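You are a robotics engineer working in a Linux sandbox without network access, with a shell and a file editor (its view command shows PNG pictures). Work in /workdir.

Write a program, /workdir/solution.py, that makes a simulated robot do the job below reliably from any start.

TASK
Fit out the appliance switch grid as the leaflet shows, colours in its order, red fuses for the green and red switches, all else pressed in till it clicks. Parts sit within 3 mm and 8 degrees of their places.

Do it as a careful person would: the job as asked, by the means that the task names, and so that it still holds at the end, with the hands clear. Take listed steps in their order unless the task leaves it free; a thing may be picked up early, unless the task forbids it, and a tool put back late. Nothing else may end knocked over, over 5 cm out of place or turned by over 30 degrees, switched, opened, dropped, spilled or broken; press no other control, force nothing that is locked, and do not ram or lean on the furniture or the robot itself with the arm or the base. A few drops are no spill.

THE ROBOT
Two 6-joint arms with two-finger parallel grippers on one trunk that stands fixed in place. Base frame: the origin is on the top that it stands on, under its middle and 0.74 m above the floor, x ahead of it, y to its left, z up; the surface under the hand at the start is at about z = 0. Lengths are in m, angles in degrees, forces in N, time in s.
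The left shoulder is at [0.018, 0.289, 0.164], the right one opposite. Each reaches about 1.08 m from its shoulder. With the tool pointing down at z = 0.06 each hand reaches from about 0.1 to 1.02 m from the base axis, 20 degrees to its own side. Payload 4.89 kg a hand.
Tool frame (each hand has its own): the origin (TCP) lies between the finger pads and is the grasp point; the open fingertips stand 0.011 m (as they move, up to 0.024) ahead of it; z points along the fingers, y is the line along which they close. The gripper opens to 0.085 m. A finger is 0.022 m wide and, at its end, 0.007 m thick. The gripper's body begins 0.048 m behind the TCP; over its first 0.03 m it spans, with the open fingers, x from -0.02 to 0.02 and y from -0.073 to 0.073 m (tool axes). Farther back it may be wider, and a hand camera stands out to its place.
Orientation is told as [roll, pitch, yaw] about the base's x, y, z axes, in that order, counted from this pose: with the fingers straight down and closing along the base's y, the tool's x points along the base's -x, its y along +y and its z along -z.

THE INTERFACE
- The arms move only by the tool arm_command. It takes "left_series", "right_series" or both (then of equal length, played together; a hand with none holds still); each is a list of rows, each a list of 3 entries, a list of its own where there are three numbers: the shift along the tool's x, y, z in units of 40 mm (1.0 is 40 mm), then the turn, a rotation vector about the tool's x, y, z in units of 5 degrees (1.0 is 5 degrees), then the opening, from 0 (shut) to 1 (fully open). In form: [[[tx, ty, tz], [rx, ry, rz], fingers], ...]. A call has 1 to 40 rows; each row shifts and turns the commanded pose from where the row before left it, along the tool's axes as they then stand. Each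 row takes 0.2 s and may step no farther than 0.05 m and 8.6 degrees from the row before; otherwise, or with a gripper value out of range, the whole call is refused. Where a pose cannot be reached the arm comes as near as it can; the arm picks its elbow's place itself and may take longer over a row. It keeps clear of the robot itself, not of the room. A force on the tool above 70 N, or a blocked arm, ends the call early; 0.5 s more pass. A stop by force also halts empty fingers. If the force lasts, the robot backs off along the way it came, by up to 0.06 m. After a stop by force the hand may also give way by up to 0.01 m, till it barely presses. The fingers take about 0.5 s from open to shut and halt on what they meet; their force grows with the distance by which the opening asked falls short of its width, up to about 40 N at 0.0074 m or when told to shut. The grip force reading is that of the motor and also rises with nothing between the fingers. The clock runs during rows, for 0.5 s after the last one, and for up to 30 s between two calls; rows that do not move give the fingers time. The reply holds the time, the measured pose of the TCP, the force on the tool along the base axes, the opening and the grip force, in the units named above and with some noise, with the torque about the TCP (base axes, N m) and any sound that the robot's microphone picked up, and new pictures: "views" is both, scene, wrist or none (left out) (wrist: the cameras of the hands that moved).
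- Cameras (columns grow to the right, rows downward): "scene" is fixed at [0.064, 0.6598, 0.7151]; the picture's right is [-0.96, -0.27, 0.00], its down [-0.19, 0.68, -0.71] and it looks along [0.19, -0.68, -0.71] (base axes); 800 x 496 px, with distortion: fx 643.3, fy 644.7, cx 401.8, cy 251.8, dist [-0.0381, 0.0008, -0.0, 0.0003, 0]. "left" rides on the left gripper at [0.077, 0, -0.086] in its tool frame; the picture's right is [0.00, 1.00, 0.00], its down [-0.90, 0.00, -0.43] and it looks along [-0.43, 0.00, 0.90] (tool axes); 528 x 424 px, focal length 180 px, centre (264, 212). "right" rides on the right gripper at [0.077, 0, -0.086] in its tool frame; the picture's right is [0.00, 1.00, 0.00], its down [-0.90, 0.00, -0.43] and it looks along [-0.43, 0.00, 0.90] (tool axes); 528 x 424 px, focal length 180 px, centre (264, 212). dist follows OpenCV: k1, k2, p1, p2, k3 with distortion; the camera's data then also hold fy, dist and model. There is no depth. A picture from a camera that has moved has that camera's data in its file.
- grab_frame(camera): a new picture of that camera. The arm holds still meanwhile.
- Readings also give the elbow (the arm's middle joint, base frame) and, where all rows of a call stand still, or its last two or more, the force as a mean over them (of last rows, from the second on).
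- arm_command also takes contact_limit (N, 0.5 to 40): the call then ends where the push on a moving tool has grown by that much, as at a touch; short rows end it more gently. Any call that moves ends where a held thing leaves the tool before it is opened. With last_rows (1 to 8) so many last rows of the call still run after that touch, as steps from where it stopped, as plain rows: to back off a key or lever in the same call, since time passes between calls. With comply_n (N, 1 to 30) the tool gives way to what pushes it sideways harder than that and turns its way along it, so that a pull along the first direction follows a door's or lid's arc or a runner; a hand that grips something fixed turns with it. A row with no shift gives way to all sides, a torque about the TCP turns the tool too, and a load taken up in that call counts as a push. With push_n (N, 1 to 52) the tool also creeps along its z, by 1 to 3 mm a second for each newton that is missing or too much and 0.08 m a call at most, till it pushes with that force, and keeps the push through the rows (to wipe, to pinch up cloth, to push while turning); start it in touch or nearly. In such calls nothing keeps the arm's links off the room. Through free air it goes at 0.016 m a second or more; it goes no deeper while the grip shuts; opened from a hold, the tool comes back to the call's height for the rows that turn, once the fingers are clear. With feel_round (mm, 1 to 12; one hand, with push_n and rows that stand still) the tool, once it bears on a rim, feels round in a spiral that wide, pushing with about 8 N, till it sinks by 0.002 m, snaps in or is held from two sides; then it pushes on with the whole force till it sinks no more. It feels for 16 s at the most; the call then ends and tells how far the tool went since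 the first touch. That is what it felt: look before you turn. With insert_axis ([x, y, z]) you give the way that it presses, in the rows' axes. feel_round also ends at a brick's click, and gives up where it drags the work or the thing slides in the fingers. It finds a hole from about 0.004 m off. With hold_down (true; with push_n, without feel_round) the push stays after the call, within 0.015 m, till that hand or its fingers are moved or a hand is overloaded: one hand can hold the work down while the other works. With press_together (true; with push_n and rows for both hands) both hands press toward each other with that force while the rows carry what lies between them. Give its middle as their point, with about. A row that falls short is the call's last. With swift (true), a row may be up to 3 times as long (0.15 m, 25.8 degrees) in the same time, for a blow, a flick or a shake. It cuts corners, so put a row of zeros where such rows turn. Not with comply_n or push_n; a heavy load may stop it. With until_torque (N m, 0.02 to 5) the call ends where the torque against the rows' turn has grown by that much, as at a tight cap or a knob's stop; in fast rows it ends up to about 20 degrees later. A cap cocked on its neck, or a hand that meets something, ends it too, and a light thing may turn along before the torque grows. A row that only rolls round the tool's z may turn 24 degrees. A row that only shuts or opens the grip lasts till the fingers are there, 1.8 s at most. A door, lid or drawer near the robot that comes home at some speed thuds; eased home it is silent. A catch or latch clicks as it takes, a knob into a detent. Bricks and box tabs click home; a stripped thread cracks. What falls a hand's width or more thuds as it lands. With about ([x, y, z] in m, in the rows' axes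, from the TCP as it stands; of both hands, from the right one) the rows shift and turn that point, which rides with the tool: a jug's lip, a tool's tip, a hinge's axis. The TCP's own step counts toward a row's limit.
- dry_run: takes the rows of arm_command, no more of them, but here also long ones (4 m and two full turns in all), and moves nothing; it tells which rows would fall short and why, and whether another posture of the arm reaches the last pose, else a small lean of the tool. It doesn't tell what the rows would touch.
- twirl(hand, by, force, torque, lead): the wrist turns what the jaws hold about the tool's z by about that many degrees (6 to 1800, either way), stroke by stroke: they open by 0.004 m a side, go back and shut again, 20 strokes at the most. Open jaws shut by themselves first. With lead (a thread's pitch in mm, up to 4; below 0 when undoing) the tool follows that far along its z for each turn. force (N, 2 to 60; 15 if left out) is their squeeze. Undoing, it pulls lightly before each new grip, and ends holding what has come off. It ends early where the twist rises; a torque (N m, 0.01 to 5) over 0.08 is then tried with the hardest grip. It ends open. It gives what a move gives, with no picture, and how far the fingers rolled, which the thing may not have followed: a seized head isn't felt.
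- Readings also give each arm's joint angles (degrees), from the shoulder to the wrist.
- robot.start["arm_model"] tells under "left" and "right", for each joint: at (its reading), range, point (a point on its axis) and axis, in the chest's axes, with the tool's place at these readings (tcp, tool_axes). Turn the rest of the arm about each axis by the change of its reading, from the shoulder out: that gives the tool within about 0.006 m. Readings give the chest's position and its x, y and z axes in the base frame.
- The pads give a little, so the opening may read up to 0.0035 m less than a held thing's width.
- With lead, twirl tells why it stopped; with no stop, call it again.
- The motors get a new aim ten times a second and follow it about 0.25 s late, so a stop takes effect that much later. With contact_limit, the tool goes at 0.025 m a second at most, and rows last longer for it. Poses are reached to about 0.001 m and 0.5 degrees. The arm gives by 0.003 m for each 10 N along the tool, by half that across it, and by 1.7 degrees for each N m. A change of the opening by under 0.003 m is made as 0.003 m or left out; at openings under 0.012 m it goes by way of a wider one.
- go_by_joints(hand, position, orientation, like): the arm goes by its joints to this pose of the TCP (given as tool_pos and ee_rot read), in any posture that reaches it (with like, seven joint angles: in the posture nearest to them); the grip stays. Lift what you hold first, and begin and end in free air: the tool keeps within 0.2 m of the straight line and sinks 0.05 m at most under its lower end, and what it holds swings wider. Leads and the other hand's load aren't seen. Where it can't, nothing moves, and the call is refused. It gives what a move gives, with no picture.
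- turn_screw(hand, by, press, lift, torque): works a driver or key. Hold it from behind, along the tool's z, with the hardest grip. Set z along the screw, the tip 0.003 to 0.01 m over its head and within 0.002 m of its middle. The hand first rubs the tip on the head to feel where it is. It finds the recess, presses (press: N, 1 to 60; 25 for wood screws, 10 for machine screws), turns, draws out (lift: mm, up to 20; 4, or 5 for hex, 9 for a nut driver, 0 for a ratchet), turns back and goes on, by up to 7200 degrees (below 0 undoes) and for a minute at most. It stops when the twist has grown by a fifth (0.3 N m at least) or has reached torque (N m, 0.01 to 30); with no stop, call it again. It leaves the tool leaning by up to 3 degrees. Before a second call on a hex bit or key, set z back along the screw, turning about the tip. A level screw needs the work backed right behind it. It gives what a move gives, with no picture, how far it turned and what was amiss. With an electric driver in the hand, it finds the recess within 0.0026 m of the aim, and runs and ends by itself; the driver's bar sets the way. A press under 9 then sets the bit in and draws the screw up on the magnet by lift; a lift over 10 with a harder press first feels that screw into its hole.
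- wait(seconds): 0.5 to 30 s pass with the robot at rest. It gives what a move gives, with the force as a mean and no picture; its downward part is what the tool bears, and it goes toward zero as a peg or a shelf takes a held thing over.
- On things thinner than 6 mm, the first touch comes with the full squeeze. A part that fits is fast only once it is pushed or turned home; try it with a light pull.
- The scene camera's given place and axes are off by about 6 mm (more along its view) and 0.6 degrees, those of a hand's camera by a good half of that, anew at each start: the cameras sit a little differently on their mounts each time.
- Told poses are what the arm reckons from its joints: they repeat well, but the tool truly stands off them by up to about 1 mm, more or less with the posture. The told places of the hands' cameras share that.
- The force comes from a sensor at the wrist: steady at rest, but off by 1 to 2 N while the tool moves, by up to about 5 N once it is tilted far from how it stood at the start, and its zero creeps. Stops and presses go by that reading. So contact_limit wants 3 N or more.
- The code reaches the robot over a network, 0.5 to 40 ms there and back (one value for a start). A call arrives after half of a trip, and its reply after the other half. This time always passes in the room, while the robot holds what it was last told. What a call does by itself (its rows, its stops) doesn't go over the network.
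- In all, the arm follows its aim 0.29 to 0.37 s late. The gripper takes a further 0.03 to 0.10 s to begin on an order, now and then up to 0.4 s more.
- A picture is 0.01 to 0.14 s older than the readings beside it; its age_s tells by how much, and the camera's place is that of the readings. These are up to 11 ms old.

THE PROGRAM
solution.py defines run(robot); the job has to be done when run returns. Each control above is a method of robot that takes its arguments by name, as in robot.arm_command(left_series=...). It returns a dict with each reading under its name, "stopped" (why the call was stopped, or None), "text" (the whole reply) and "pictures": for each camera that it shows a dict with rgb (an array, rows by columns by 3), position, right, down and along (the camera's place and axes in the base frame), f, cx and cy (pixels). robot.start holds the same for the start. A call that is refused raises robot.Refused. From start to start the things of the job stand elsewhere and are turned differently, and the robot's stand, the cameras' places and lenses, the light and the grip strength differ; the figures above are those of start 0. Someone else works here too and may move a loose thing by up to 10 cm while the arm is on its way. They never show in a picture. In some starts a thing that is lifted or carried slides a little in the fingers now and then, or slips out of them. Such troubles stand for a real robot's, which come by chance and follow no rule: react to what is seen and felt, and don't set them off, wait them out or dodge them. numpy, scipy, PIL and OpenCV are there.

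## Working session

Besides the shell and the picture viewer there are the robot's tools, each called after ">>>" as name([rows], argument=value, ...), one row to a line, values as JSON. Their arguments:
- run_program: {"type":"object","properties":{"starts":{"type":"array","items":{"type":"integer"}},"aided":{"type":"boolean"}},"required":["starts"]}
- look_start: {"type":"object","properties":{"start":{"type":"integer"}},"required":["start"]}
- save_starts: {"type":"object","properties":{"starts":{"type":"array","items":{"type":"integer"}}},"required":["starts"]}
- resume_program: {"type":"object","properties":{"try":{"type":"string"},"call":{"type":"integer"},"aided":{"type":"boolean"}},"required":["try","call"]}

Start 0 reads:
clock: 0.0
left_tool_pos: [0.5467, 0.1236, 0.2988]
left_ee_rot: [0.0, 0.0, -0.1]
left_ft_force: [0.0, 0.0, 0.0]
left_ft_torque: [0.0, 0.0, 0.0]
left_finger_gap: 0.0852
left_finger_force: 0.1
left_joint angles: [17.7, 8.7, 0.0, 87.6, 96.4, 90.0, 17.7]
left_elbow: [0.119, 0.3941, 0.5839]
right_tool_pos: [0.6065, -0.4328, 0.3141]
right_ee_rot: [0.1, -0.1, 0.0]
right_ft_force: [0.0, 0.0, 0.0]
right_ft_torque: [0.0, 0.0, 0.0]
right_finger_gap: 0.0852
right_finger_force: 0.0
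right_joint angles: [-15.5, 5.2, 0.0, 89.3, 94.6, 89.9, -15.6]
right_elbow: [0.0991, -0.4241, 0.587]
chest position: [0.0002, -0.0001, 0.1642]
chest axes: [[1.0, 0.0, 0.0], [0.0, 1.0, 0.0], [0.0, 0.0, 1.0]]
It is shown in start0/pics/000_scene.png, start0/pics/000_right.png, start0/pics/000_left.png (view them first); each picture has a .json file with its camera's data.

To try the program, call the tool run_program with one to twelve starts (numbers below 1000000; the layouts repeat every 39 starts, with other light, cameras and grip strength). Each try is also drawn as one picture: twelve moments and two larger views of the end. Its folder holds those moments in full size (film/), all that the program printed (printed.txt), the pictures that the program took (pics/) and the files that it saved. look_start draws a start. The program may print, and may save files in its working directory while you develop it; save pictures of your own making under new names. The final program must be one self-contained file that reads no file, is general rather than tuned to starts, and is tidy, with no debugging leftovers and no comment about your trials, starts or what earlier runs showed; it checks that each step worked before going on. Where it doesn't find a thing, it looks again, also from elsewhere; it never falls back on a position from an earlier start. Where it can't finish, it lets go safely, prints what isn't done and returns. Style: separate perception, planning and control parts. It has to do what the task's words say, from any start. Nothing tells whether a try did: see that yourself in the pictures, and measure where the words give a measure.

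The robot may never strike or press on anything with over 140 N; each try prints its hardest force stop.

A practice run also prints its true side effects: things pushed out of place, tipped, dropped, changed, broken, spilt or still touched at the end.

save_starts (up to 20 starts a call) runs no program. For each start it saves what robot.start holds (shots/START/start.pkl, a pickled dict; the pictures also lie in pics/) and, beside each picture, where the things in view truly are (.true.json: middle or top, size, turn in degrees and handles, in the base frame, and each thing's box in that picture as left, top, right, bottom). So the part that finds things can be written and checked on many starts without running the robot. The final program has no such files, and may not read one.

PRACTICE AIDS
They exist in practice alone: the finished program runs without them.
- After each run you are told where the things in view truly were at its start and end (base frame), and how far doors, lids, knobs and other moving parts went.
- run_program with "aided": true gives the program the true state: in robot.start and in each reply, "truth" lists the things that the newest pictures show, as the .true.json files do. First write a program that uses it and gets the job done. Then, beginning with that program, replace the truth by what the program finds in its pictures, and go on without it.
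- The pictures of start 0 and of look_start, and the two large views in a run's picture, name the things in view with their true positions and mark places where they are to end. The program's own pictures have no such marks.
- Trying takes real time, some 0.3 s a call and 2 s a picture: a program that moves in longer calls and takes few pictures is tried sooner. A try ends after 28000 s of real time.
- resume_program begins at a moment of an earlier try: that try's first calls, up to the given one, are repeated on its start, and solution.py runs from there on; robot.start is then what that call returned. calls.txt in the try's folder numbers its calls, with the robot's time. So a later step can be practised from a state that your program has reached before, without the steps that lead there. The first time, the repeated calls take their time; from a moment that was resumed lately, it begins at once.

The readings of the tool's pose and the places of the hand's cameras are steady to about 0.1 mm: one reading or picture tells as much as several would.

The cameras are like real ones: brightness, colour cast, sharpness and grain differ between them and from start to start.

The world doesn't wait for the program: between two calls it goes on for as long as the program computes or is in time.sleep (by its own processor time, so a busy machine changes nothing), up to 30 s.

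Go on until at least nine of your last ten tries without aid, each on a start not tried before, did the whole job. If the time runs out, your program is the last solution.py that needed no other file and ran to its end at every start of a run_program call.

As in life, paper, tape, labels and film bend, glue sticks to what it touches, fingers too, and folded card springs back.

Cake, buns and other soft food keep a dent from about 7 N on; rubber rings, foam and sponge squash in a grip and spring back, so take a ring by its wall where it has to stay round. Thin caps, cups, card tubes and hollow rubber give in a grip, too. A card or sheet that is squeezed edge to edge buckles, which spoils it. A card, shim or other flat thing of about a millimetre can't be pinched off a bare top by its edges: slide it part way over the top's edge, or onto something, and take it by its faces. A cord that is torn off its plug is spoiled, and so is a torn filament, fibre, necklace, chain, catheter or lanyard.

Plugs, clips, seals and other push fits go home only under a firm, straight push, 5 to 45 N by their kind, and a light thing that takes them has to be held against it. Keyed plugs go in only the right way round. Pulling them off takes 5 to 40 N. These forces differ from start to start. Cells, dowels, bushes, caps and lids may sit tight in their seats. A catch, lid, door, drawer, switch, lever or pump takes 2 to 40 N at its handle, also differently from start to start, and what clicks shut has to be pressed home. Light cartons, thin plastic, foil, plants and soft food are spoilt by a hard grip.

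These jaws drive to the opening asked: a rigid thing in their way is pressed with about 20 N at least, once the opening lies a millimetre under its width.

```bash
cd /workdir; ls -laR . | head -50; cat start0/pics/*.json; nproc; free -g; python3 --version; pip list 2>/dev/null
```

```text
.:
total 16
drwxr-xr-x  4 agent agent 4096 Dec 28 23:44 .
drwxr-xr-x 22 root  root  4096 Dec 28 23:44 ..
drwxr-xr-x  2 agent agent 4096 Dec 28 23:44 pics
drwxr-xr-x  3 agent agent 4096 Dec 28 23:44 start0

./pics:
total 8
drwxr-xr-x 2 agent agent 4096 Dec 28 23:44 .
drwxr-xr-x 4 agent agent 4096 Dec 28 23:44 ..

./start0:
total 12
drwxr-xr-x 3 agent agent 4096 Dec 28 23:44 .
drwxr-xr-x 4 agent agent 4096 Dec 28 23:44 ..
drwxr-xr-x 2 agent agent 4096 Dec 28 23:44 pics

./start0/pics:
total 1200
drwxr-xr-x 2 agent agent   4096 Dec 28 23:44 .
drwxr-xr-x 3 agent agent   4096 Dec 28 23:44 ..
-rw-r--r-- 1 agent agent    196 Jan  1  1970 000_left.json
-rw-r--r-- 1 agent agent 312441 Jan  1  1970 000_left.png
-rw-r--r-- 1 agent agent    192 Jan  1  1970 000_right.json
-rw-r--r-- 1 agent agent 340433 Jan  1  1970 000_right.png
-rw-r--r-- 1 agent agent    272 Jan  1  1970 000_scene.json
-rw-r--r-- 1 agent agent 546556 Jan  1  1970 000_scene.png
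{"position": [0.4705, 0.1237, 0.3845], "right": [0.0011, 1.0, 0.0004], "down": [0.9027, -0.0011, 0.4302], "along": [0.4302, -0.0001, -0.9027], "f": 180.2, "cx": 264.0, "cy": 212.0, "age_s": 0.026}{"position": [0.5292, -0.4317, 0.4], "right": [-0.0007, 1.0, 0.0008], "down": [0.9022, 0.0003, 0.4313], "along": [0.4313, 0.001, -0.9022], "f": 180.2, "cx": 264.0, "cy": 212.0, "age_s": 0.053}{"position": [0.064, 0.6598, 0.7151], "right": [-0.9616, -0.2746, 0.0], "down": [-0.1945, 0.681, -0.706], "along": [0.1939, -0.6789, -0.7082], "f": 643.3, "cx": 401.8, "cy": 251.8, "fy": 644.7, "dist": [-0.0381, 0.0008, -0.0, 0.0003, 0], "model": "radial", "age_s": 0.044}2
               total        used        free      shared  buff/cache   available
Mem:               3           0           3           0           0           3
Swap:              0           0           0
Python 3.13.15
```

View /workdir/start0/pics/000_scene.png

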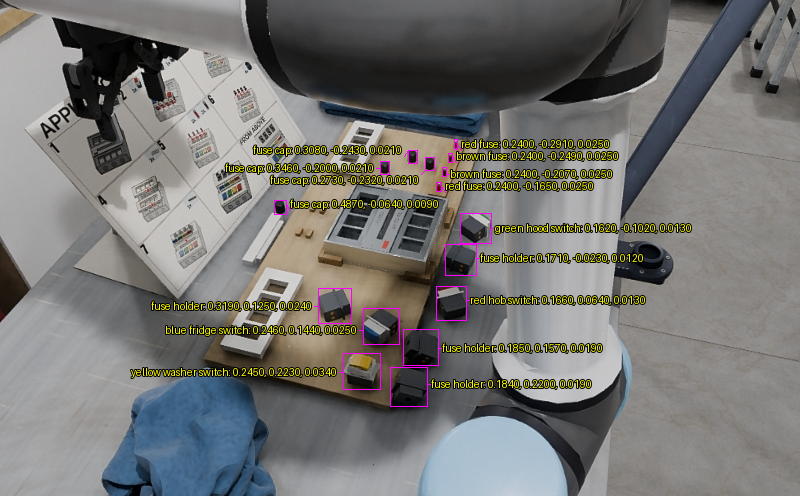

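View /workdir/start0/pics/000_left.png

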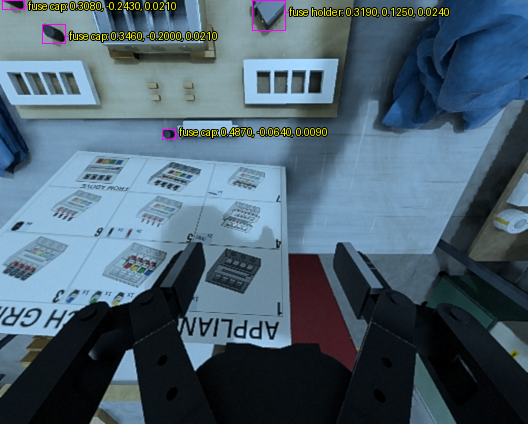

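View /workdir/start0/pics/000_right.png

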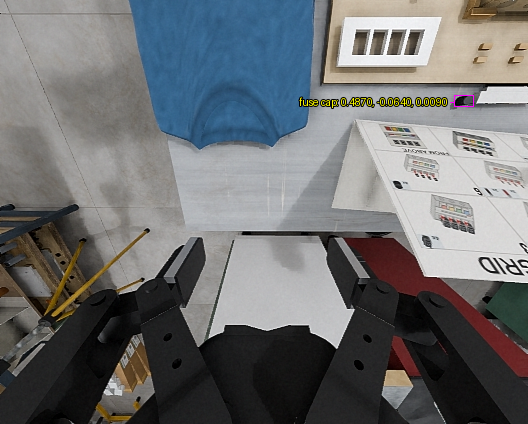

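>>> save_starts(starts=[0,1,2,3,4,5,6,7,8,9,10,11,12,13,14,15,16,17,18,19])

```text
shots/0: start.pkl, pics/000_scene.true.json, pics/000_right.true.json, pics/000_left.true.json
shots/1: start.pkl, pics/000_scene.true.json, pics/000_right.true.json, pics/000_left.true.json
shots/2: start.pkl, pics/000_scene.true.json, pics/000_right.true.json, pics/000_left.true.json
shots/3: start.pkl, pics/000_scene.true.json, pics/000_right.true.json, pics/000_left.true.json
shots/4: start.pkl, pics/000_scene.true.json, pics/000_right.true.json, pics/000_left.true.json
shots/5: start.pkl, pics/000_scene.true.json, pics/000_right.true.json, pics/000_left.true.json
shots/6: start.pkl, pics/000_scene.true.json, pics/000_right.true.json, pics/000_left.true.json
shots/7: start.pkl, pics/000_scene.true.json, pics/000_right.true.json, pics/000_left.true.json
shots/8: start.pkl, pics/000_scene.true.json, pics/000_right.true.json, pics/000_left.true.json
shots/9: start.pkl, pics/000_scene.true.json, pics/000_right.true.json, pics/000_left.true.json
shots/10: start.pkl, pics/000_scene.true.json, pics/000_right.true.json, pics/000_left.true.json
shots/11: start.pkl, pics/000_scene.true.json, pics/000_right.true.json, pics/000_left.true.json
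shots/12: start.pkl, pics/000_scene.true.json, pics/000_right.true.json, pics/000_left.true.json
shots/13: start.pkl, pics/000_scene.true.json, pics/000_right.true.json, pics/000_left.true.json
shots/14: start.pkl, pics/000_scene.true.json, pics/000_right.true.json, pics/000_left.true.json
shots/15: start.pkl, pics/000_scene.true.json, pics/000_right.true.json, pics/000_left.true.json
shots/16: start.pkl, pics/000_scene.true.json, pics/000_right.true.json, pics/000_left.true.json
shots/17: start.pkl, pics/000_scene.true.json, pics/000_right.true.json, pics/000_left.true.json
shots/18: start.pkl, pics/000_scene.true.json, pics/000_right.true.json, pics/000_left.true.json
shots/19: start.pkl, pics/000_scene.true.json, pics/000_right.true.json, pics/000_left.true.json
```

>>> look_start(start=1)

```text
clock: 0.0
left_tool_pos: [0.6314, 0.4081, 0.3197]
left_ee_rot: [0.0, 0.0, 0.0]
left_ft_force: [0.0, 0.0, 0.0]
left_ft_torque: [0.0, 0.0, 0.0]
left_finger_gap: 0.0852
left_finger_force: 0.0
left_joint angles: [-12.3, 8.7, 0.0, 84.5, 93.2, 90.0, -12.4]
left_elbow: [0.1241, 0.4271, 0.5839]
right_tool_pos: [0.5416, -0.1455, 0.3182]
right_ee_rot: [0.0, 0.1, 0.0]
right_ft_force: [0.0, 0.0, 0.0]
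right_ft_torque: [0.0, 0.0, 0.0]
right_finger_gap: 0.0852
right_finger_force: 0.1
right_joint angles: [15.7, 6.3, 0.0, 87.5, 93.8, 89.9, 15.7]
right_elbow: [0.1031, -0.4009, 0.5859]
chest position: [-0.0001, -0.0001, 0.1639]
chest axes: [[1.0, 0.0, 0.0], [0.0, 1.0, 0.0], [0.0, 0.0, 1.0]]
pictures: runs/002_start1/pics/000_scene.png, runs/002_start1/pics/000_right.png, runs/002_start1/pics/000_left.png
```

View /workdir/runs/002_start1/pics/000_scene.png

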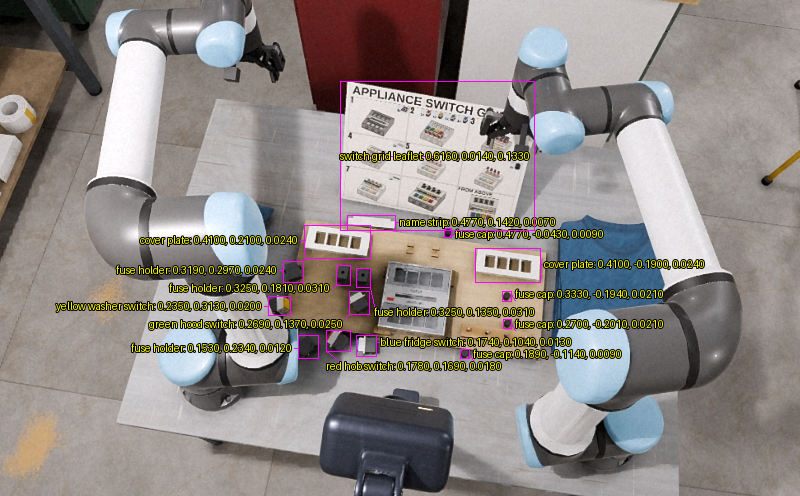

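View /workdir/shots/0/pics/000_scene.png

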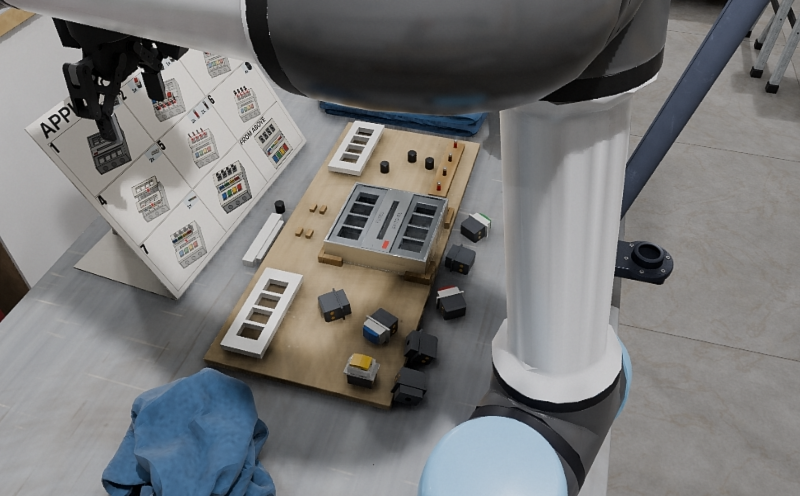

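>>> save_starts(starts=[20,21,22,23,24,25,26,27,28,29,30,31,32,33,34,35,36,37,38,39])

```text
shots/20: start.pkl, pics/000_scene.true.json, pics/000_right.true.json, pics/000_left.true.json
shots/21: start.pkl, pics/000_scene.true.json, pics/000_right.true.json, pics/000_left.true.json
shots/22: start.pkl, pics/000_scene.true.json, pics/000_right.true.json, pics/000_left.true.json
shots/23: start.pkl, pics/000_scene.true.json, pics/000_right.true.json, pics/000_left.true.json
shots/24: start.pkl, pics/000_scene.true.json, pics/000_right.true.json, pics/000_left.true.json
shots/25: start.pkl, pics/000_scene.true.json, pics/000_right.true.json, pics/000_left.true.json
shots/26: start.pkl, pics/000_scene.true.json, pics/000_right.true.json, pics/000_left.true.json
shots/27: start.pkl, pics/000_scene.true.json, pics/000_right.true.json, pics/000_left.true.json
shots/28: start.pkl, pics/000_scene.true.json, pics/000_right.true.json, pics/000_left.true.json
shots/29: start.pkl, pics/000_scene.true.json, pics/000_right.true.json, pics/000_left.true.json
shots/30: start.pkl, pics/000_scene.true.json, pics/000_right.true.json, pics/000_left.true.json
shots/31: start.pkl, pics/000_scene.true.json, pics/000_right.true.json, pics/000_left.true.json
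shots/32: start.pkl, pics/000_scene.true.json, pics/000_right.true.json, pics/000_left.true.json
shots/33: start.pkl, pics/000_scene.true.json, pics/000_right.true.json, pics/000_left.true.json
shots/34: start.pkl, pics/000_scene.true.json, pics/000_right.true.json, pics/000_left.true.json
shots/35: start.pkl, pics/000_scene.true.json, pics/000_right.true.json, pics/000_left.true.json
shots/36: start.pkl, pics/000_scene.true.json, pics/000_right.true.json, pics/000_left.true.json
shots/37: start.pkl, pics/000_scene.true.json, pics/000_right.true.json, pics/000_left.true.json
shots/38: start.pkl, pics/000_scene.true.json, pics/000_right.true.json, pics/000_left.true.json
shots/39: start.pkl, pics/000_scene.true.json, pics/000_right.true.json, pics/000_left.true.json
```

```bash
cd /workdir; mkdir -p dev view; cat > dev/sheet.py <<'E'
import sys,cv2,numpy as np
def sheet(files,out,cols=3,scale=1.0,labels=None):
    ims=[cv2.imread(f) for f in files]
    ims=[cv2.resize(i,None,fx=scale,fy=scale,interpolation=cv2.INTER_AREA if scale<1 else cv2.INTER_CUBIC) for i in ims]
    h=max(i.shape[0] for i in ims); w=max(i.shape[1] for i in ims)
    rows=(len(ims)+cols-1)//cols
    S=np.zeros((rows*h,cols*w,3),np.uint8)
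    for k,i in enumerate(ims):
        r,c=divmod(k,cols); S[r*h:r*h+i.shape[0],c*w:c*w+i.shape[1]]=i
        cv2.putText(S,str(labels[k]) if labels else files[k].split('/')[-1],(c*w+4,r*h+16),0,0.55,(0,255,255),2)
    cv2.imwrite(out,S)
E
python3 -c "
import sys; sys.path.insert(0,'dev')
from sheet import sheet
sheet([f'shots/{i}/pics/000_scene.png' for i in range(2,11)],'view/s1.png',3,0.8,list(range(2,11)))
sheet([f'shots/{i}/pics/000_scene.png' for i in range(11,20)],'view/s2.png',3,0.8,list(range(11,20)))
"
```

```text
(no output)
```

View /workdir/view/s1.png

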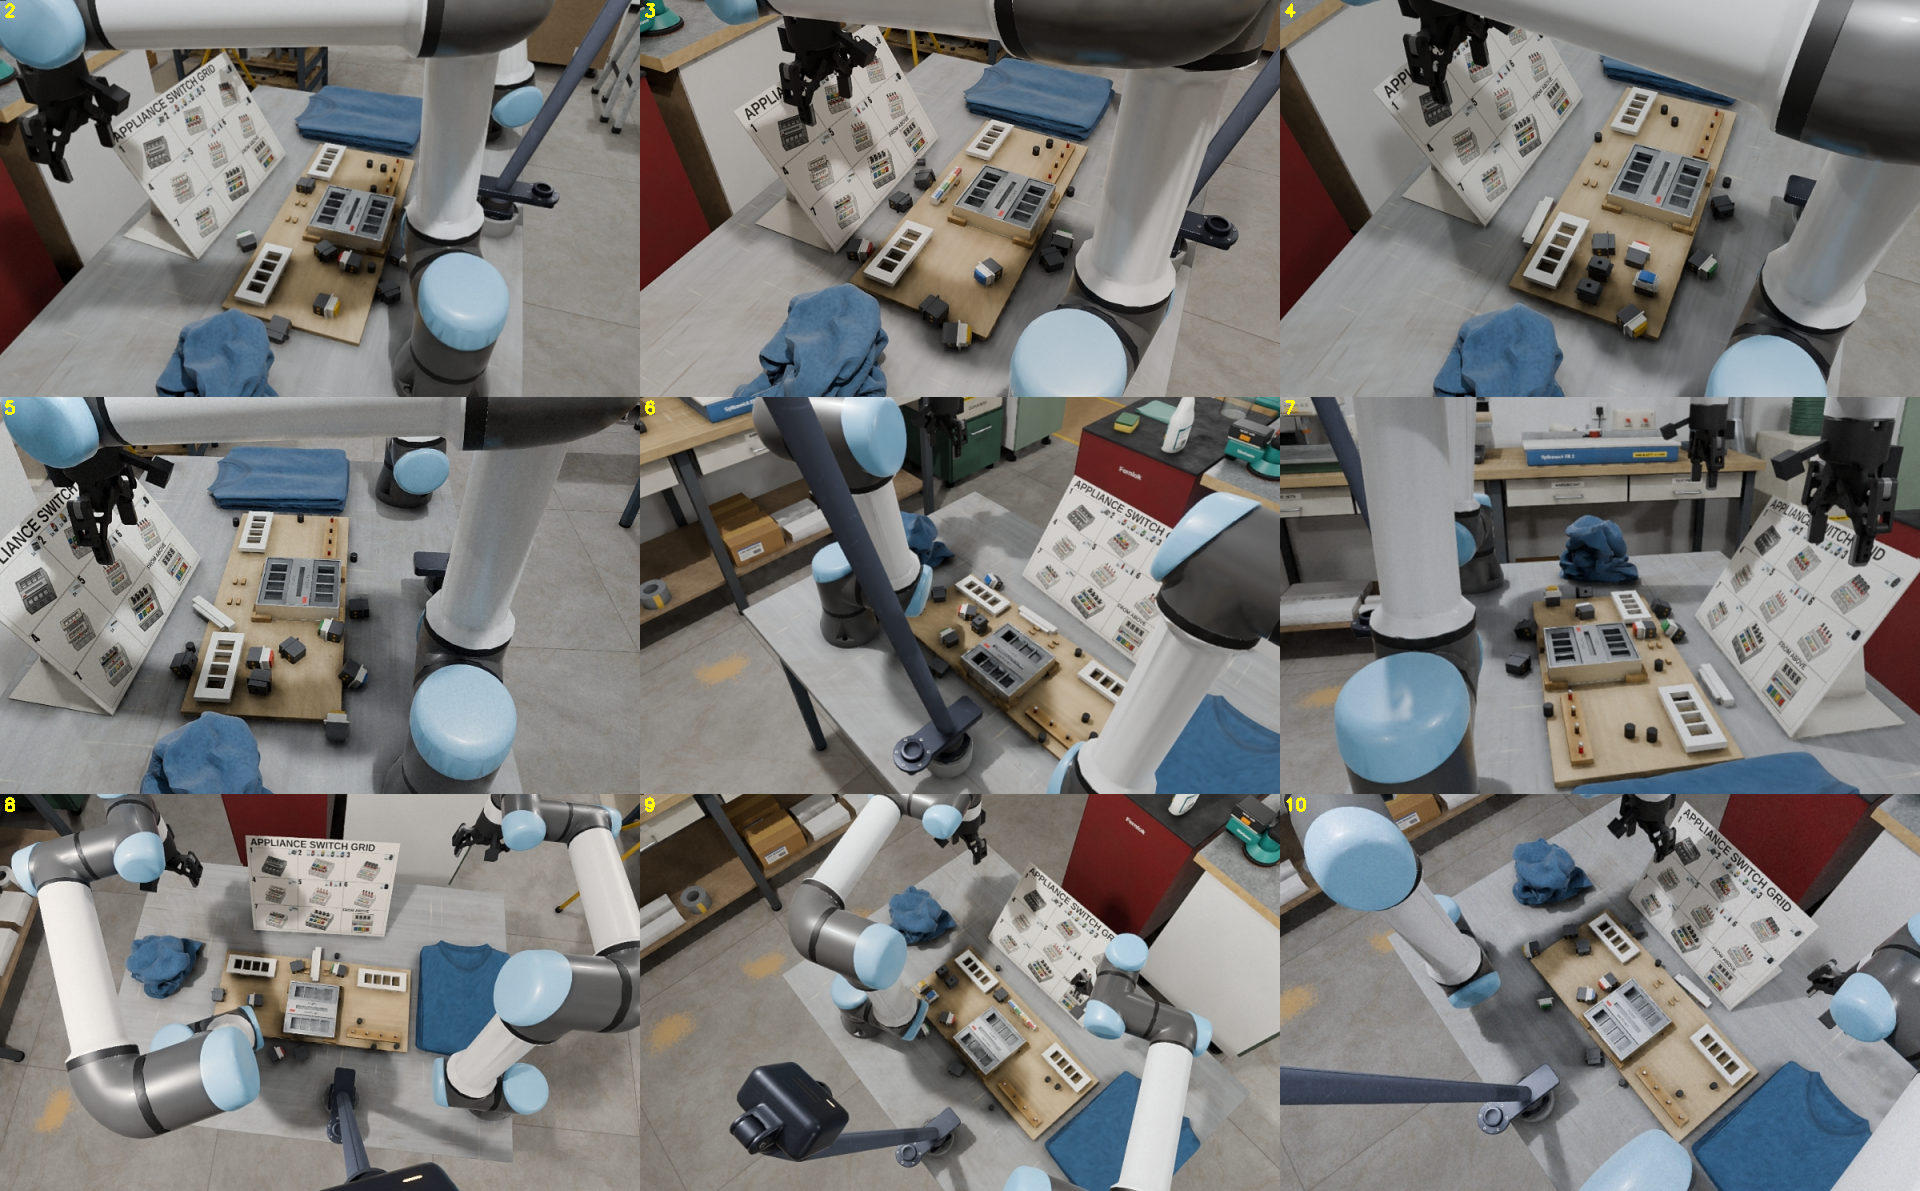

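```bash
cd /workdir; cat > dev/truths.py <<'E'
import json,glob,sys
def load(s):
    T={}
    for c in ('scene','left','right'):
        d=json.load(open(f'shots/{s}/pics/000_{c}.true.json'))
        for t in d['things']:
            T[(t['name'],tuple(t['centre']))]=t
    return list(T.values())
if __name__=='__main__':
    for s in map(int,sys.argv[1:]):
        print('---',s)
        for t in sorted(load(s),key=lambda t:t['name']):
            print(' ',t['name'],t['centre'],t['size'],t['yaw'],t['tilt'],t['foot_top_z'],{k:v for k,v in t.items() if k not in('name','centre','size','yaw','tilt','foot_top_z','box')} or '')
E
python3 dev/truths.py 1 2 3 4 5 8; python3 - <<'E'
import sys; sys.path.insert(0,'/workdir/dev')
from truths import load
import collections
C=collections.defaultdict(list)
for s in range(39):
    for t in load(s): C[t['name']].append(t)
for k,v in C.items():
    print(k,len(v),set(tuple(t['size']) for t in v),sorted(collections.Counter(t['tilt'] for t in v).items()))
E
```

```text
--- 1
  blue fridge switch [0.174, 0.104, 0.013] [0.026, 0.04, 0.044] -84.0 87 [-0.001, 0.027] 
  cover plate [0.41, 0.21, 0.024] [0.146, 0.058, 0.01] -90.0 0 [0.019, 0.029] 
  cover plate [0.41, -0.19, 0.024] [0.146, 0.058, 0.01] -90.0 0 [0.019, 0.029] 
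  fuse cap [0.189, -0.114, 0.009] [0.016, 0.016, 0.018] 170.0 0 [0.0, 0.018] 
  fuse cap [0.477, -0.043, 0.009] [0.016, 0.016, 0.018] -71.0 0 [0.0, 0.018] 
  fuse cap [0.27, -0.201, 0.021] [0.016, 0.016, 0.018] 126.0 0 [0.012, 0.03] 
  fuse cap [0.333, -0.194, 0.021] [0.016, 0.016, 0.018] 122.0 0 [0.012, 0.03] 
  fuse holder [0.325, 0.135, 0.031] [0.026, 0.04, 0.038] -90.0 0 [0.012, 0.05] 
  fuse holder [0.325, 0.181, 0.031] [0.026, 0.04, 0.038] -90.0 0 [0.012, 0.05] 
  fuse holder [0.153, 0.234, 0.012] [0.026, 0.04, 0.038] 143.0 87 [-0.001, 0.026] 
  fuse holder [0.319, 0.297, 0.024] [0.026, 0.04, 0.038] -153.0 87 [0.011, 0.038] 
  green hood switch [0.269, 0.137, 0.025] [0.026, 0.04, 0.044] -141.0 87 [0.011, 0.039] 
  name strip [0.477, 0.142, 0.007] [0.112, 0.014, 0.026] -87.0 90 [0.0, 0.014] 
  red hob switch [0.178, 0.169, 0.018] [0.026, 0.04, 0.044] 176.0 83 [-0.003, 0.038] 
  switch grid leaflet [0.616, 0.014, 0.133] [0.42, 0.193, 0.265] -93.0 0 [0.0, 0.265] 
  yellow washer switch [0.235, 0.313, 0.02] [0.026, 0.04, 0.044] 87.0 67 [-0.003, 0.043] 
--- 2
  blue fridge switch [0.165, 0.181, 0.013] [0.026, 0.04, 0.044] -20.0 87 [-0.001, 0.027] 
  brown fuse [0.24, -0.057, 0.025] [0.006, 0.006, 0.025] -90.0 0 [0.012, 0.037] 
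  brown fuse [0.24, -0.099, 0.025] [0.006, 0.006, 0.025] -90.0 0 [0.012, 0.037] 
  fuse cap [0.219, 0.231, 0.021] [0.016, 0.016, 0.018] 115.0 0 [0.012, 0.03] 
  fuse cap [0.273, -0.014, 0.021] [0.016, 0.016, 0.018] -132.0 0 [0.012, 0.03] 
  fuse cap [0.269, -0.107, 0.021] [0.016, 0.016, 0.018] 110.0 0 [0.012, 0.03] 
  fuse cap [0.306, -0.115, 0.021] [0.016, 0.016, 0.018] 37.0 0 [0.012, 0.03] 
  fuse holder [0.318, 0.219, 0.024] [0.026, 0.04, 0.038] -32.0 87 [0.011, 0.038] 
  fuse holder [0.428, 0.025, 0.024] [0.026, 0.04, 0.038] -2.0 87 [0.011, 0.038] 
  fuse holder [0.176, 0.274, 0.012] [0.026, 0.04, 0.038] -48.0 87 [-0.001, 0.026] 
  fuse holder [0.339, 0.417, 0.018] [0.026, 0.04, 0.038] 86.0 113 [-0.002, 0.037] 
  green hood switch [0.488, 0.229, 0.013] [0.026, 0.04, 0.044] 136.0 87 [-0.001, 0.027] 
  red fuse [0.24, -0.015, 0.025] [0.006, 0.006, 0.025] -90.0 0 [0.012, 0.037] 
  red fuse [0.24, -0.141, 0.025] [0.006, 0.006, 0.025] -90.0 0 [0.012, 0.037] 
  red hob switch [0.264, 0.233, 0.025] [0.026, 0.04, 0.044] 177.0 87 [0.011, 0.039] 
  yellow washer switch [0.273, 0.349, 0.025] [0.026, 0.04, 0.044] -4.0 87 [0.011, 0.039] 
--- 3
  blue fridge switch [0.25, 0.186, 0.025] [0.026, 0.04, 0.044] -113.0 87 [0.011, 0.039] 
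  brown fuse [0.24, -0.157, 0.025] [0.006, 0.006, 0.025] -90.0 0 [0.012, 0.037] 
  brown fuse [0.24, -0.199, 0.025] [0.006, 0.006, 0.025] -90.0 0 [0.012, 0.037] 
  fuse cap [0.521, -0.06, 0.008] [0.016, 0.016, 0.018] -66.0 88 [-0.004, 0.019] 
  fuse cap [0.19, -0.106, 0.009] [0.016, 0.016, 0.018] -135.0 0 [0.0, 0.018] 
  fuse cap [0.282, -0.238, 0.021] [0.016, 0.016, 0.018] 150.0 0 [0.012, 0.03] 
  fuse cap [0.3, -0.197, 0.021] [0.016, 0.016, 0.018] 79.0 0 [0.012, 0.03] 
  fuse holder [0.477, 0.001, 0.019] [0.026, 0.04, 0.038] 10.0 90 [0.0, 0.038] 
  fuse holder [0.488, 0.082, 0.012] [0.026, 0.04, 0.038] -10.0 87 [-0.001, 0.026] 
  fuse holder [0.163, 0.098, 0.012] [0.026, 0.04, 0.038] 136.0 87 [-0.001, 0.026] 
  fuse holder [0.295, 0.296, 0.024] [0.026, 0.04, 0.038] 169.0 87 [0.011, 0.038] 
  green hood switch [0.16, 0.046, 0.013] [0.026, 0.04, 0.044] 93.0 87 [-0.001, 0.027] 
  red fuse [0.24, -0.115, 0.025] [0.006, 0.006, 0.025] -90.0 0 [0.012, 0.037] 
  red fuse [0.24, -0.241, 0.025] [0.006, 0.006, 0.025] -90.0 0 [0.012, 0.037] 
  red hob switch [0.484, 0.23, 0.013] [0.026, 0.04, 0.044] 19.0 87 [-0.001, 0.027] 
  yellow washer switch [0.242, 0.319, 0.018] [0.026, 0.04, 0.044] 91.0 83 [-0.003, 0.04] 
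--- 4
  blue fridge switch [0.245, 0.227, 0.034] [0.026, 0.04, 0.044] -90.0 0 [0.012, 0.056] 
  brown fuse [0.24, -0.157, 0.025] [0.006, 0.006, 0.025] -90.0 0 [0.012, 0.037] 
  brown fuse [0.24, -0.199, 0.025] [0.006, 0.006, 0.025] -90.0 0 [0.012, 0.037] 
  fuse cap [0.453, -0.082, 0.021] [0.016, 0.016, 0.018] 62.0 0 [0.012, 0.03] 
  fuse cap [0.175, -0.063, 0.009] [0.016, 0.016, 0.018] -46.0 0 [0.0, 0.018] 
  fuse cap [0.318, -0.188, 0.021] [0.016, 0.016, 0.018] 13.0 0 [0.012, 0.03] 
  fuse cap [0.351, -0.219, 0.021] [0.016, 0.016, 0.018] 37.0 0 [0.012, 0.03] 
  fuse holder [0.339, 0.174, 0.024] [0.026, 0.04, 0.038] 21.0 87 [0.011, 0.038] 
  fuse holder [0.169, 0.005, 0.012] [0.026, 0.04, 0.038] -54.0 87 [-0.001, 0.026] 
  fuse holder [0.325, 0.227, 0.031] [0.026, 0.04, 0.038] -90.0 0 [0.012, 0.05] 
  fuse holder [0.325, 0.273, 0.031] [0.026, 0.04, 0.038] -90.0 0 [0.012, 0.05] 
  green hood switch [0.17, 0.145, 0.013] [0.026, 0.04, 0.044] -20.0 87 [-0.001, 0.027] 
  red fuse [0.24, -0.115, 0.025] [0.006, 0.006, 0.025] -90.0 0 [0.012, 0.037] 
  red fuse [0.24, -0.241, 0.025] [0.006, 0.006, 0.025] -90.0 0 [0.012, 0.037] 
  red hob switch [0.277, 0.172, 0.025] [0.026, 0.04, 0.044] 89.0 87 [0.011, 0.039] 
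  yellow washer switch [0.244, 0.294, 0.025] [0.026, 0.04, 0.044] -30.0 87 [0.011, 0.039] 
--- 5
  blue fridge switch [0.181, 0.21, 0.017] [0.026, 0.04, 0.044] 169.0 114 [-0.005, 0.039] 
  brown fuse [0.24, -0.157, 0.025] [0.006, 0.006, 0.025] -90.0 0 [0.012, 0.037] 
  brown fuse [0.24, -0.199, 0.025] [0.006, 0.006, 0.025] -90.0 0 [0.012, 0.037] 
  fuse cap [0.478, 0.161, 0.009] [0.016, 0.016, 0.018] 45.0 0 [0.0, 0.018] 
  fuse cap [0.186, -0.125, 0.009] [0.016, 0.016, 0.018] -47.0 0 [0.0, 0.018] 
  fuse cap [0.47, -0.244, 0.009] [0.016, 0.016, 0.018] 89.0 0 [0.0, 0.018] 
  fuse cap [0.315, -0.253, 0.021] [0.016, 0.016, 0.018] -90.0 0 [0.012, 0.03] 
  fuse holder [0.29, 0.168, 0.024] [0.026, 0.04, 0.038] 140.0 87 [0.011, 0.038] 
  fuse holder [0.174, 0.041, 0.012] [0.026, 0.04, 0.038] 6.0 87 [-0.001, 0.026] 
  fuse holder [0.478, 0.204, 0.017] [0.026, 0.04, 0.038] -3.0 67 [-0.002, 0.036] 
  fuse holder [0.337, 0.241, 0.024] [0.026, 0.04, 0.038] -96.0 87 [0.011, 0.038] 
  green hood switch [0.225, 0.115, 0.025] [0.026, 0.04, 0.044] 166.0 87 [0.011, 0.039] 
  red fuse [0.24, -0.115, 0.025] [0.006, 0.006, 0.025] -90.0 0 [0.012, 0.037] 
  red fuse [0.24, -0.241, 0.025] [0.006, 0.006, 0.025] -90.0 0 [0.012, 0.037] 
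  red hob switch [0.343, 0.191, 0.025] [0.026, 0.04, 0.044] -2.0 87 [0.011, 0.039] 
  yellow washer switch [0.206, 0.313, 0.018] [0.026, 0.04, 0.044] 89.0 66 [-0.002, 0.039] 
--- 8
  blue fridge switch [0.252, 0.282, 0.025] [0.026, 0.04, 0.044] -86.0 87 [0.011, 0.039] 
brown fuse 57 {(0.006, 0.006, 0.025)} [(0, 57)]
red fuse 55 {(0.006, 0.006, 0.025)} [(0, 55)]
blue fridge switch 39 {(0.026, 0.04, 0.044)} [(0, 6), (58, 1), (62, 1), (76, 1), (83, 1), (87, 27), (106, 1), (114, 1)]
fuse holder 151 {(0.026, 0.04, 0.038)} [(0, 22), (55, 1), (58, 1), (60, 1), (64, 1), (67, 2), (68, 3), (70, 2), (82, 1), (83, 5), (85, 1), (86, 1), (87, 94), (90, 1), (91, 2), (92, 1), (95, 1), (96, 1), (104, 1), (105, 2), (107, 1), (111, 1), (112, 2), (113, 1), (115, 1), (117, 1)]
fuse cap 152 {(0.016, 0.016, 0.018)} [(0, 135), (88, 9), (90, 4), (180, 4)]
green hood switch 39 {(0.026, 0.04, 0.044)} [(0, 1), (57, 1), (66, 1), (83, 2), (87, 33), (107, 1)]
yellow washer switch 37 {(0.026, 0.04, 0.044)} [(0, 13), (59, 1), (66, 1), (67, 1), (68, 1), (83, 2), (86, 1), (87, 15), (95, 1), (103, 1)]
red hob switch 38 {(0.026, 0.04, 0.044)} [(0, 3), (76, 1), (83, 3), (87, 31)]
cover plate 32 {(0.146, 0.058, 0.01)} [(0, 32)]
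name strip 12 {(0.112, 0.014, 0.026)} [(0, 2), (90, 10)]
switch grid leaflet 9 {(0.42, 0.193, 0.265)} [(0, 9)]Traceback (most recent call last):
  File "/workdir/dev/truths.py", line 13, in <module>
    print(' ',t['name'],t['centre'],t['size'],t['yaw'],t['tilt'],t['foot_top_z'],{k:v for k,v in t.items() if k not in('name','centre','size','yaw','tilt','foot_top_z','box')} or '')
                                    ~^^^^^^^^
KeyError: 'size'
Traceback (most recent call last):
  File "<stdin>", line 8, in <module>
  File "<stdin>", line 8, in <genexpr>
KeyError: 'size'
```

```bash
cd /workdir; cat > dev/base.py <<'E'
import math, pickle, time
import numpy as np, cv2
from scipy.spatial.transform import Rotation as Rot
R0=np.diag([-1.,1.,-1.])
def rpy(r,p,y): return Rot.from_euler('xyz',[r,p,y],degrees=True).as_matrix()@R0
class Arm:
    def __init__(s,robot,name):
        s.robot=robot; s.name=name; s.read(robot.start); s.open=1.0
    def read(s,r):
        s.last=r
        s.p=np.array(r[s.name+'_tool_pos']); s.R=rpy(*r[s.name+'_ee_rot'])
    def rows(s,way,step=0.045,turn=8.0):
        p,R=s.p.copy(),s.R.copy(); rows=[]
        for (q,Q) in way:
            q=np.array(q,float)
            rv=Rot.from_matrix(R.T@Q).as_rotvec()
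            n=max(1,math.ceil(np.linalg.norm(q-p)/step),math.ceil(np.degrees(np.linalg.norm(rv))/turn))
            d=(q-p)/n; dR=Rot.from_rotvec(rv/n).as_matrix()
            for i in range(n):
                rows.append([list(R.T@d/0.04),list(np.degrees(rv/n)/5),s.open]); R=R@dR
            p=q
        return rows
    def go(s,*way,step=0.045,turn=8.0,**kw):
        rows=s.rows(way,step,turn)
        while rows:
            r=s.robot.arm_command(**{s.name+'_series':rows[:40]},**(kw if len(rows)<=40 else {})); rows=rows[40:]
            s.read(r)
            if r['stopped']: print('stopped',r['stopped']); break
        print(s.name,'err mm',np.round((s.p-way[-1][0])*1000,1),'deg',np.round(np.degrees(Rot.from_matrix(s.R@way[-1][1].T).as_rotvec()),2))
        return r
    def cam_to(s,c,R,**kw):
        return s.go((np.array(c)-R@np.array([0.077,0,-0.086]),R),**kw)
E
cat dev/base.py > solution.py; cat >> solution.py <<'E'
def run(robot):
    L=Arm(robot,'left'); R=Arm(robot,'right')
    print(robot.start.keys())
    print([m for m in dir(robot) if not m.startswith('_')])
    # leaflet
    L.go(((0.40,0.12,0.30),rpy(0,0,0)))
    r=L.cam_to((0.40,0.0,0.29),rpy(0,-28,0),views='wrist')
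    print(r['text'])
    for y in (0.12,0.0,-0.12):
        for (x,z) in ((0.47,0.28),(0.43,0.22),(0.39,0.16)):
            L.cam_to((x,y,z),rpy(0,-35,0),views='wrist')
    L.go(((0.40,0.0,0.25),rpy(0,0,0)))
    for c in ((0.3,0.0,0.35),(0.28,-0.02,0.2),(0.25,0.17,0.2),(0.42,0.02,0.2),(0.38,0.17,0.2),(0.17,0.1,0.2)):
        L.cam_to(c,rpy(0,15,0),views='wrist')
    L.go(((0.40,0.3,0.3),rpy(0,0,0)))
    for c in ((0.3,-0.2,0.35),(0.25,-0.2,0.2),(0.38,-0.2,0.2)):
        R.cam_to(c,rpy(0,15,0),views='wrist')
E
```

```text
(no output)
```

>>> run_program(starts=[0], aided=true)

```text
start 0: the program ran to its end; ended at 33 s after 22 calls; force stops 0; side effects: none; picture: runs/004_start0/film.png
truly, at the start (base frame, m): brown fuse middle [0.24, -0.207, 0.025], turned -90.0 degrees; red fuse middle [0.24, -0.165, 0.025], turned -90.0 degrees; brown fuse middle [0.24, -0.249, 0.025], turned -90.0 degrees; red fuse middle [0.24, -0.291, 0.025], turned -90.0 degrees; blue fridge switch middle [0.246, 0.144, 0.025], turned -113.0 degrees; fuse holder middle [0.319, 0.125, 0.024], turned 38.0 degrees; fuse cap middle [0.487, -0.064, 0.009], turned 98.0 degrees; green hood switch middle [0.162, -0.102, 0.013], turned 59.0 degrees; fuse holder middle [0.171, -0.023, 0.012], turned 171.0 degrees; fuse cap middle [0.346, -0.2, 0.021], turned 76.0 degrees; yellow washer switch middle [0.245, 0.223, 0.034], turned -90.0 degrees; fuse holder middle [0.185, 0.157, 0.019], turned -180.0 degrees; fuse cap middle [0.308, -0.243, 0.021], turned -108.0 degrees; red hob switch middle [0.166, 0.064, 0.013], turned 124.0 degrees; fuse holder middle [0.184, 0.22, 0.019], turned -170.0 degrees; fuse cap middle [0.273, -0.232, 0.021], turned 159.0 degrees
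truly, at the end (base frame, m): brown fuse middle [0.24, -0.207, 0.025], turned -90.0 degrees; red fuse middle [0.24, -0.165, 0.025], turned -90.0 degrees; brown fuse middle [0.24, -0.249, 0.025], turned -90.0 degrees; red fuse middle [0.24, -0.291, 0.025], turned -90.0 degrees; blue fridge switch middle [0.246, 0.144, 0.025], turned -113.0 degrees; fuse holder middle [0.319, 0.125, 0.024], turned 38.0 degrees; fuse cap middle [0.487, -0.064, 0.009], turned 98.0 degrees; green hood switch middle [0.162, -0.102, 0.013], turned 59.0 degrees; fuse holder middle [0.171, -0.023, 0.012], turned 171.0 degrees; fuse cap middle [0.346, -0.2, 0.021], turned 76.0 degrees; yellow washer switch middle [0.245, 0.223, 0.034], turned -90.0 degrees; fuse holder middle [0.185, 0.157, 0.019], turned -180.0 degrees; fuse cap middle [0.308, -0.243, 0.021], turned -108.0 degrees; red hob switch middle [0.166, 0.064, 0.013], turned 124.0 degrees; fuse holder middle [0.184, 0.22, 0.019], turned -170.0 degrees; fuse cap middle [0.273, -0.232, 0.021], turned 159.0 degrees
dict_keys(['stopped', 'text', 'clock', 'left_tool_pos', 'left_ee_rot', 'left_ft_force', 'left_ft_torque', 'left_finger_gap', 'left_finger_force', 'left_joint angles', 'left_elbow', 'right_tool_pos', 'right_ee_rot', 'right_ft_force', 'right_ft_torque', 'right_finger_gap', 'right_finger_force', 'right_joint angles', 'right_elbow', 'chest position', 'chest axes', 'truth', 'pictures', 'arm_model'])
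['Refused', 'start']
left err mm [-0.1 -0.2 -0.1] deg [-0.  -0.2 -0.1]
left err mm [-0.2  0.5 -0.4] deg [0.09 0.6  0.15]
clock: 3.0
left_tool_pos: [0.5082, 0.0005, 0.2498]
left_ee_rot: [0.1, -27.4, 0.1]
left_ft_force: [-0.9, 0.5, 0.5]
left_ft_torque: [-0.05, -0.09, -0.03]
left_finger_gap: 0.0852
left_finger_force: 0.1
left_joint angles: [36.9, 9.5, 0.0, 104.1, 136.0, 106.2, 33.7]
left_elbow: [0.112, 0.3731, 0.5829]
right_tool_pos: [0.6064, -0.4329, 0.3141]
right_ee_rot: [0.0, -0.1, 0.0]
right_ft_force: [0.1, -0.3, 0.1]
right_ft_torque: [0.04, 0.01, 0.0]
right_finger_gap: 0.0852
right_finger_force: 0.1
right_joint angles: [-15.5, 5.2, 0.0, 89.4, 94.7, 89.9, -15.6]
right_elbow: [0.0991, -0.4241, 0.587]
left joints allow a turn about the tool's z of: [200.0, -140.0]
chest position: [0.0002, -0.0001, 0.1642]
chest axes: [[1.0, -0.0001, 0.0], [0.0001, 1.0, 0.0], [0.0, 0.0, 1.0]]
left err mm [ 0.8 -0.1  1.2] deg [-0.16 -0.4  -0.22]
left err mm [-0.3  0.  -0.2] deg [ 0.16 -0.2   0.32]
left err mm [-0.6  0.5 -0.5] deg [ 0.   0.2 -0.2]
left err mm [-0.  -0.1 -0. ] deg [-0.08 -0.1  -0.06]
left err mm [0.1 0.1 0.5] deg [-0.08 -0.1   0.04]
left err mm [-0.   0.1 -0.1] deg [-0.08 -0.2   0.04]
left err mm [ 0.7 -0.4 -0.9] deg [0.16 0.6  0.21]
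left err mm [ 0.7 -0.1  0.3] deg [ 0.16 -0.3  -0.18]
left err mm [-0.4  0.2  0.4] deg [-0.08  0.1  -0.16]
left err mm [-0.6 -0.2 -0.9] deg [-0.1 -0.4  0.3]
left err mm [0.6 0.4 0.7] deg [-0.1   0.2  -0.17]
left err mm [-0.6  0.4  0.3] deg [ 0.   0.3 -0.2]
left err mm [-1.  -0.8 -0.1] deg [ 0.19 -0.1   0.45]
left err mm [-0.4 -0.5  0.3] deg [ 0.19 -0.   -0.15]
left err mm [-0.   0.1 -0.9] deg [-0.19 -0.2  -0.05]
left err mm [-0.1  0.4  1. ] deg [ 0.1   0.1  -0.13]
left err mm [-0.3  0.5 -0.2] deg [-0.4  0.2  0.1]
right err mm [-0.6 -0.3 -0.5] deg [-0.19 -0.    0.05]
right err mm [0.3 0.8 0.7] deg [0.  0.1 0. ]
right err mm [-0.1  0.  -0.6] deg [0.  0.2 0. ]
```

```bash
cd /workdir; ls runs/004_start0 runs/004_start0/*/; cat runs/004_start0/calls.txt; python3 -c "
import sys,glob; sys.path.insert(0,'dev')
from sheet import sheet
import cv2
f=sorted(glob.glob('runs/004_start0/pics/*.png'))
print(f)
"
```

```text
runs/004_start0:
calls.txt
film
film.png
pics
printed.txt
solution.py

runs/004_start0/film/:
00_0s.png
01_6s.png
02_6s.png
03_11s.png
04_16s.png
05_16s.png
06_23s.png
07_23s.png
08_28s.png
09_33s.png
10_33s.png
11_33s.png

runs/004_start0/pics/:
000_left.json
000_left.png
000_right.json
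000_right.png
000_scene.json
000_scene.png
002_left.json
002_left.png
003_left.json
003_left.png
004_left.json
004_left.png
006_left.json
006_left.png
007_left.json
007_left.png
008_left.json
008_left.png
009_left.json
009_left.png
011_left.json
011_left.png
012_left.json
012_left.png
013_left.json
013_left.png
016_left.json
016_left.png
017_left.json
017_left.png
018_left.json
018_left.png
019_left.json
019_left.png
021_left.json
021_left.png
022_left.json
022_left.png
025_right.json
025_right.png
026_right.json
026_right.png
027_right.json
027_right.png
1 1.5 s arm_command
2 3.0 s arm_command
3 4.5 s arm_command
4 5.6 s arm_command
5 6.7 s arm_command
6 8.6 s arm_command
7 9.7 s arm_command
8 10.8 s arm_command
9 12.5 s arm_command
10 13.6 s arm_command
11 14.7 s arm_command
12 16.4 s arm_command
13 17.5 s arm_command
14 19.0 s arm_command
15 20.7 s arm_command
16 22.6 s arm_command
17 24.1 s arm_command
18 25.8 s arm_command
19 28.1 s arm_command
20 30.4 s arm_command
21 31.9 s arm_command
22 33.2 s arm_command
['runs/004_start0/pics/000_left.png', 'runs/004_start0/pics/000_right.png', 'runs/004_start0/pics/000_scene.png', 'runs/004_start0/pics/002_left.png', 'runs/004_start0/pics/003_left.png', 'runs/004_start0/pics/004_left.png', 'runs/004_start0/pics/006_left.png', 'runs/004_start0/pics/007_left.png', 'runs/004_start0/pics/008_left.png', 'runs/004_start0/pics/009_left.png', 'runs/004_start0/pics/011_left.png', 'runs/004_start0/pics/012_left.png', 'runs/004_start0/pics/013_left.png', 'runs/004_start0/pics/016_left.png', 'runs/004_start0/pics/017_left.png', 'runs/004_start0/pics/018_left.png', 'runs/004_start0/pics/019_left.png', 'runs/004_start0/pics/021_left.png', 'runs/004_start0/pics/022_left.png', 'runs/004_start0/pics/025_right.png', 'runs/004_start0/pics/026_right.png',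 'runs/004_start0/pics/027_right.png']
```

View /workdir/runs/004_start0/film.png

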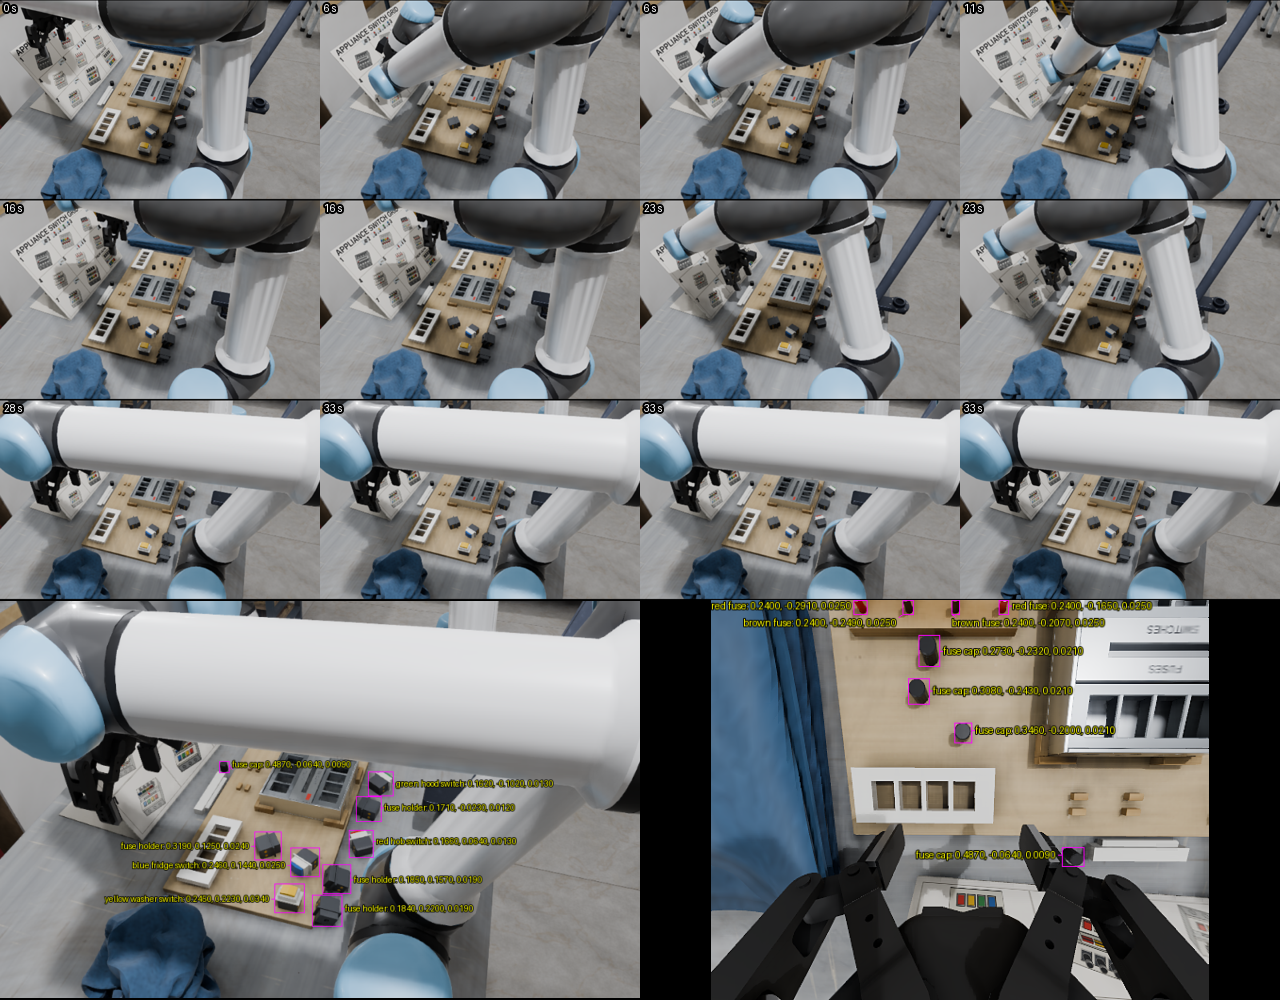

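```bash
cd /workdir; python3 -c "
import sys,glob; sys.path.insert(0,'dev')
import cv2,numpy as np
f=[f'runs/004_start0/pics/{n:03d}_left.png' for n in (2,3,4,6,7,8,9,11,12,13)]
ims=[cv2.rotate(cv2.imread(x),cv2.ROTATE_180) for x in f]
cv2.imwrite('view/a.png',cv2.resize(ims[0],None,fx=3,fy=3,interpolation=cv2.INTER_CUBIC))
cv2.imwrite('view/b.png',np.vstack([np.hstack([ims[1+r+3*c] for c in range(3)]) for r in range(3)]))
"
```

```text
(no output)
```

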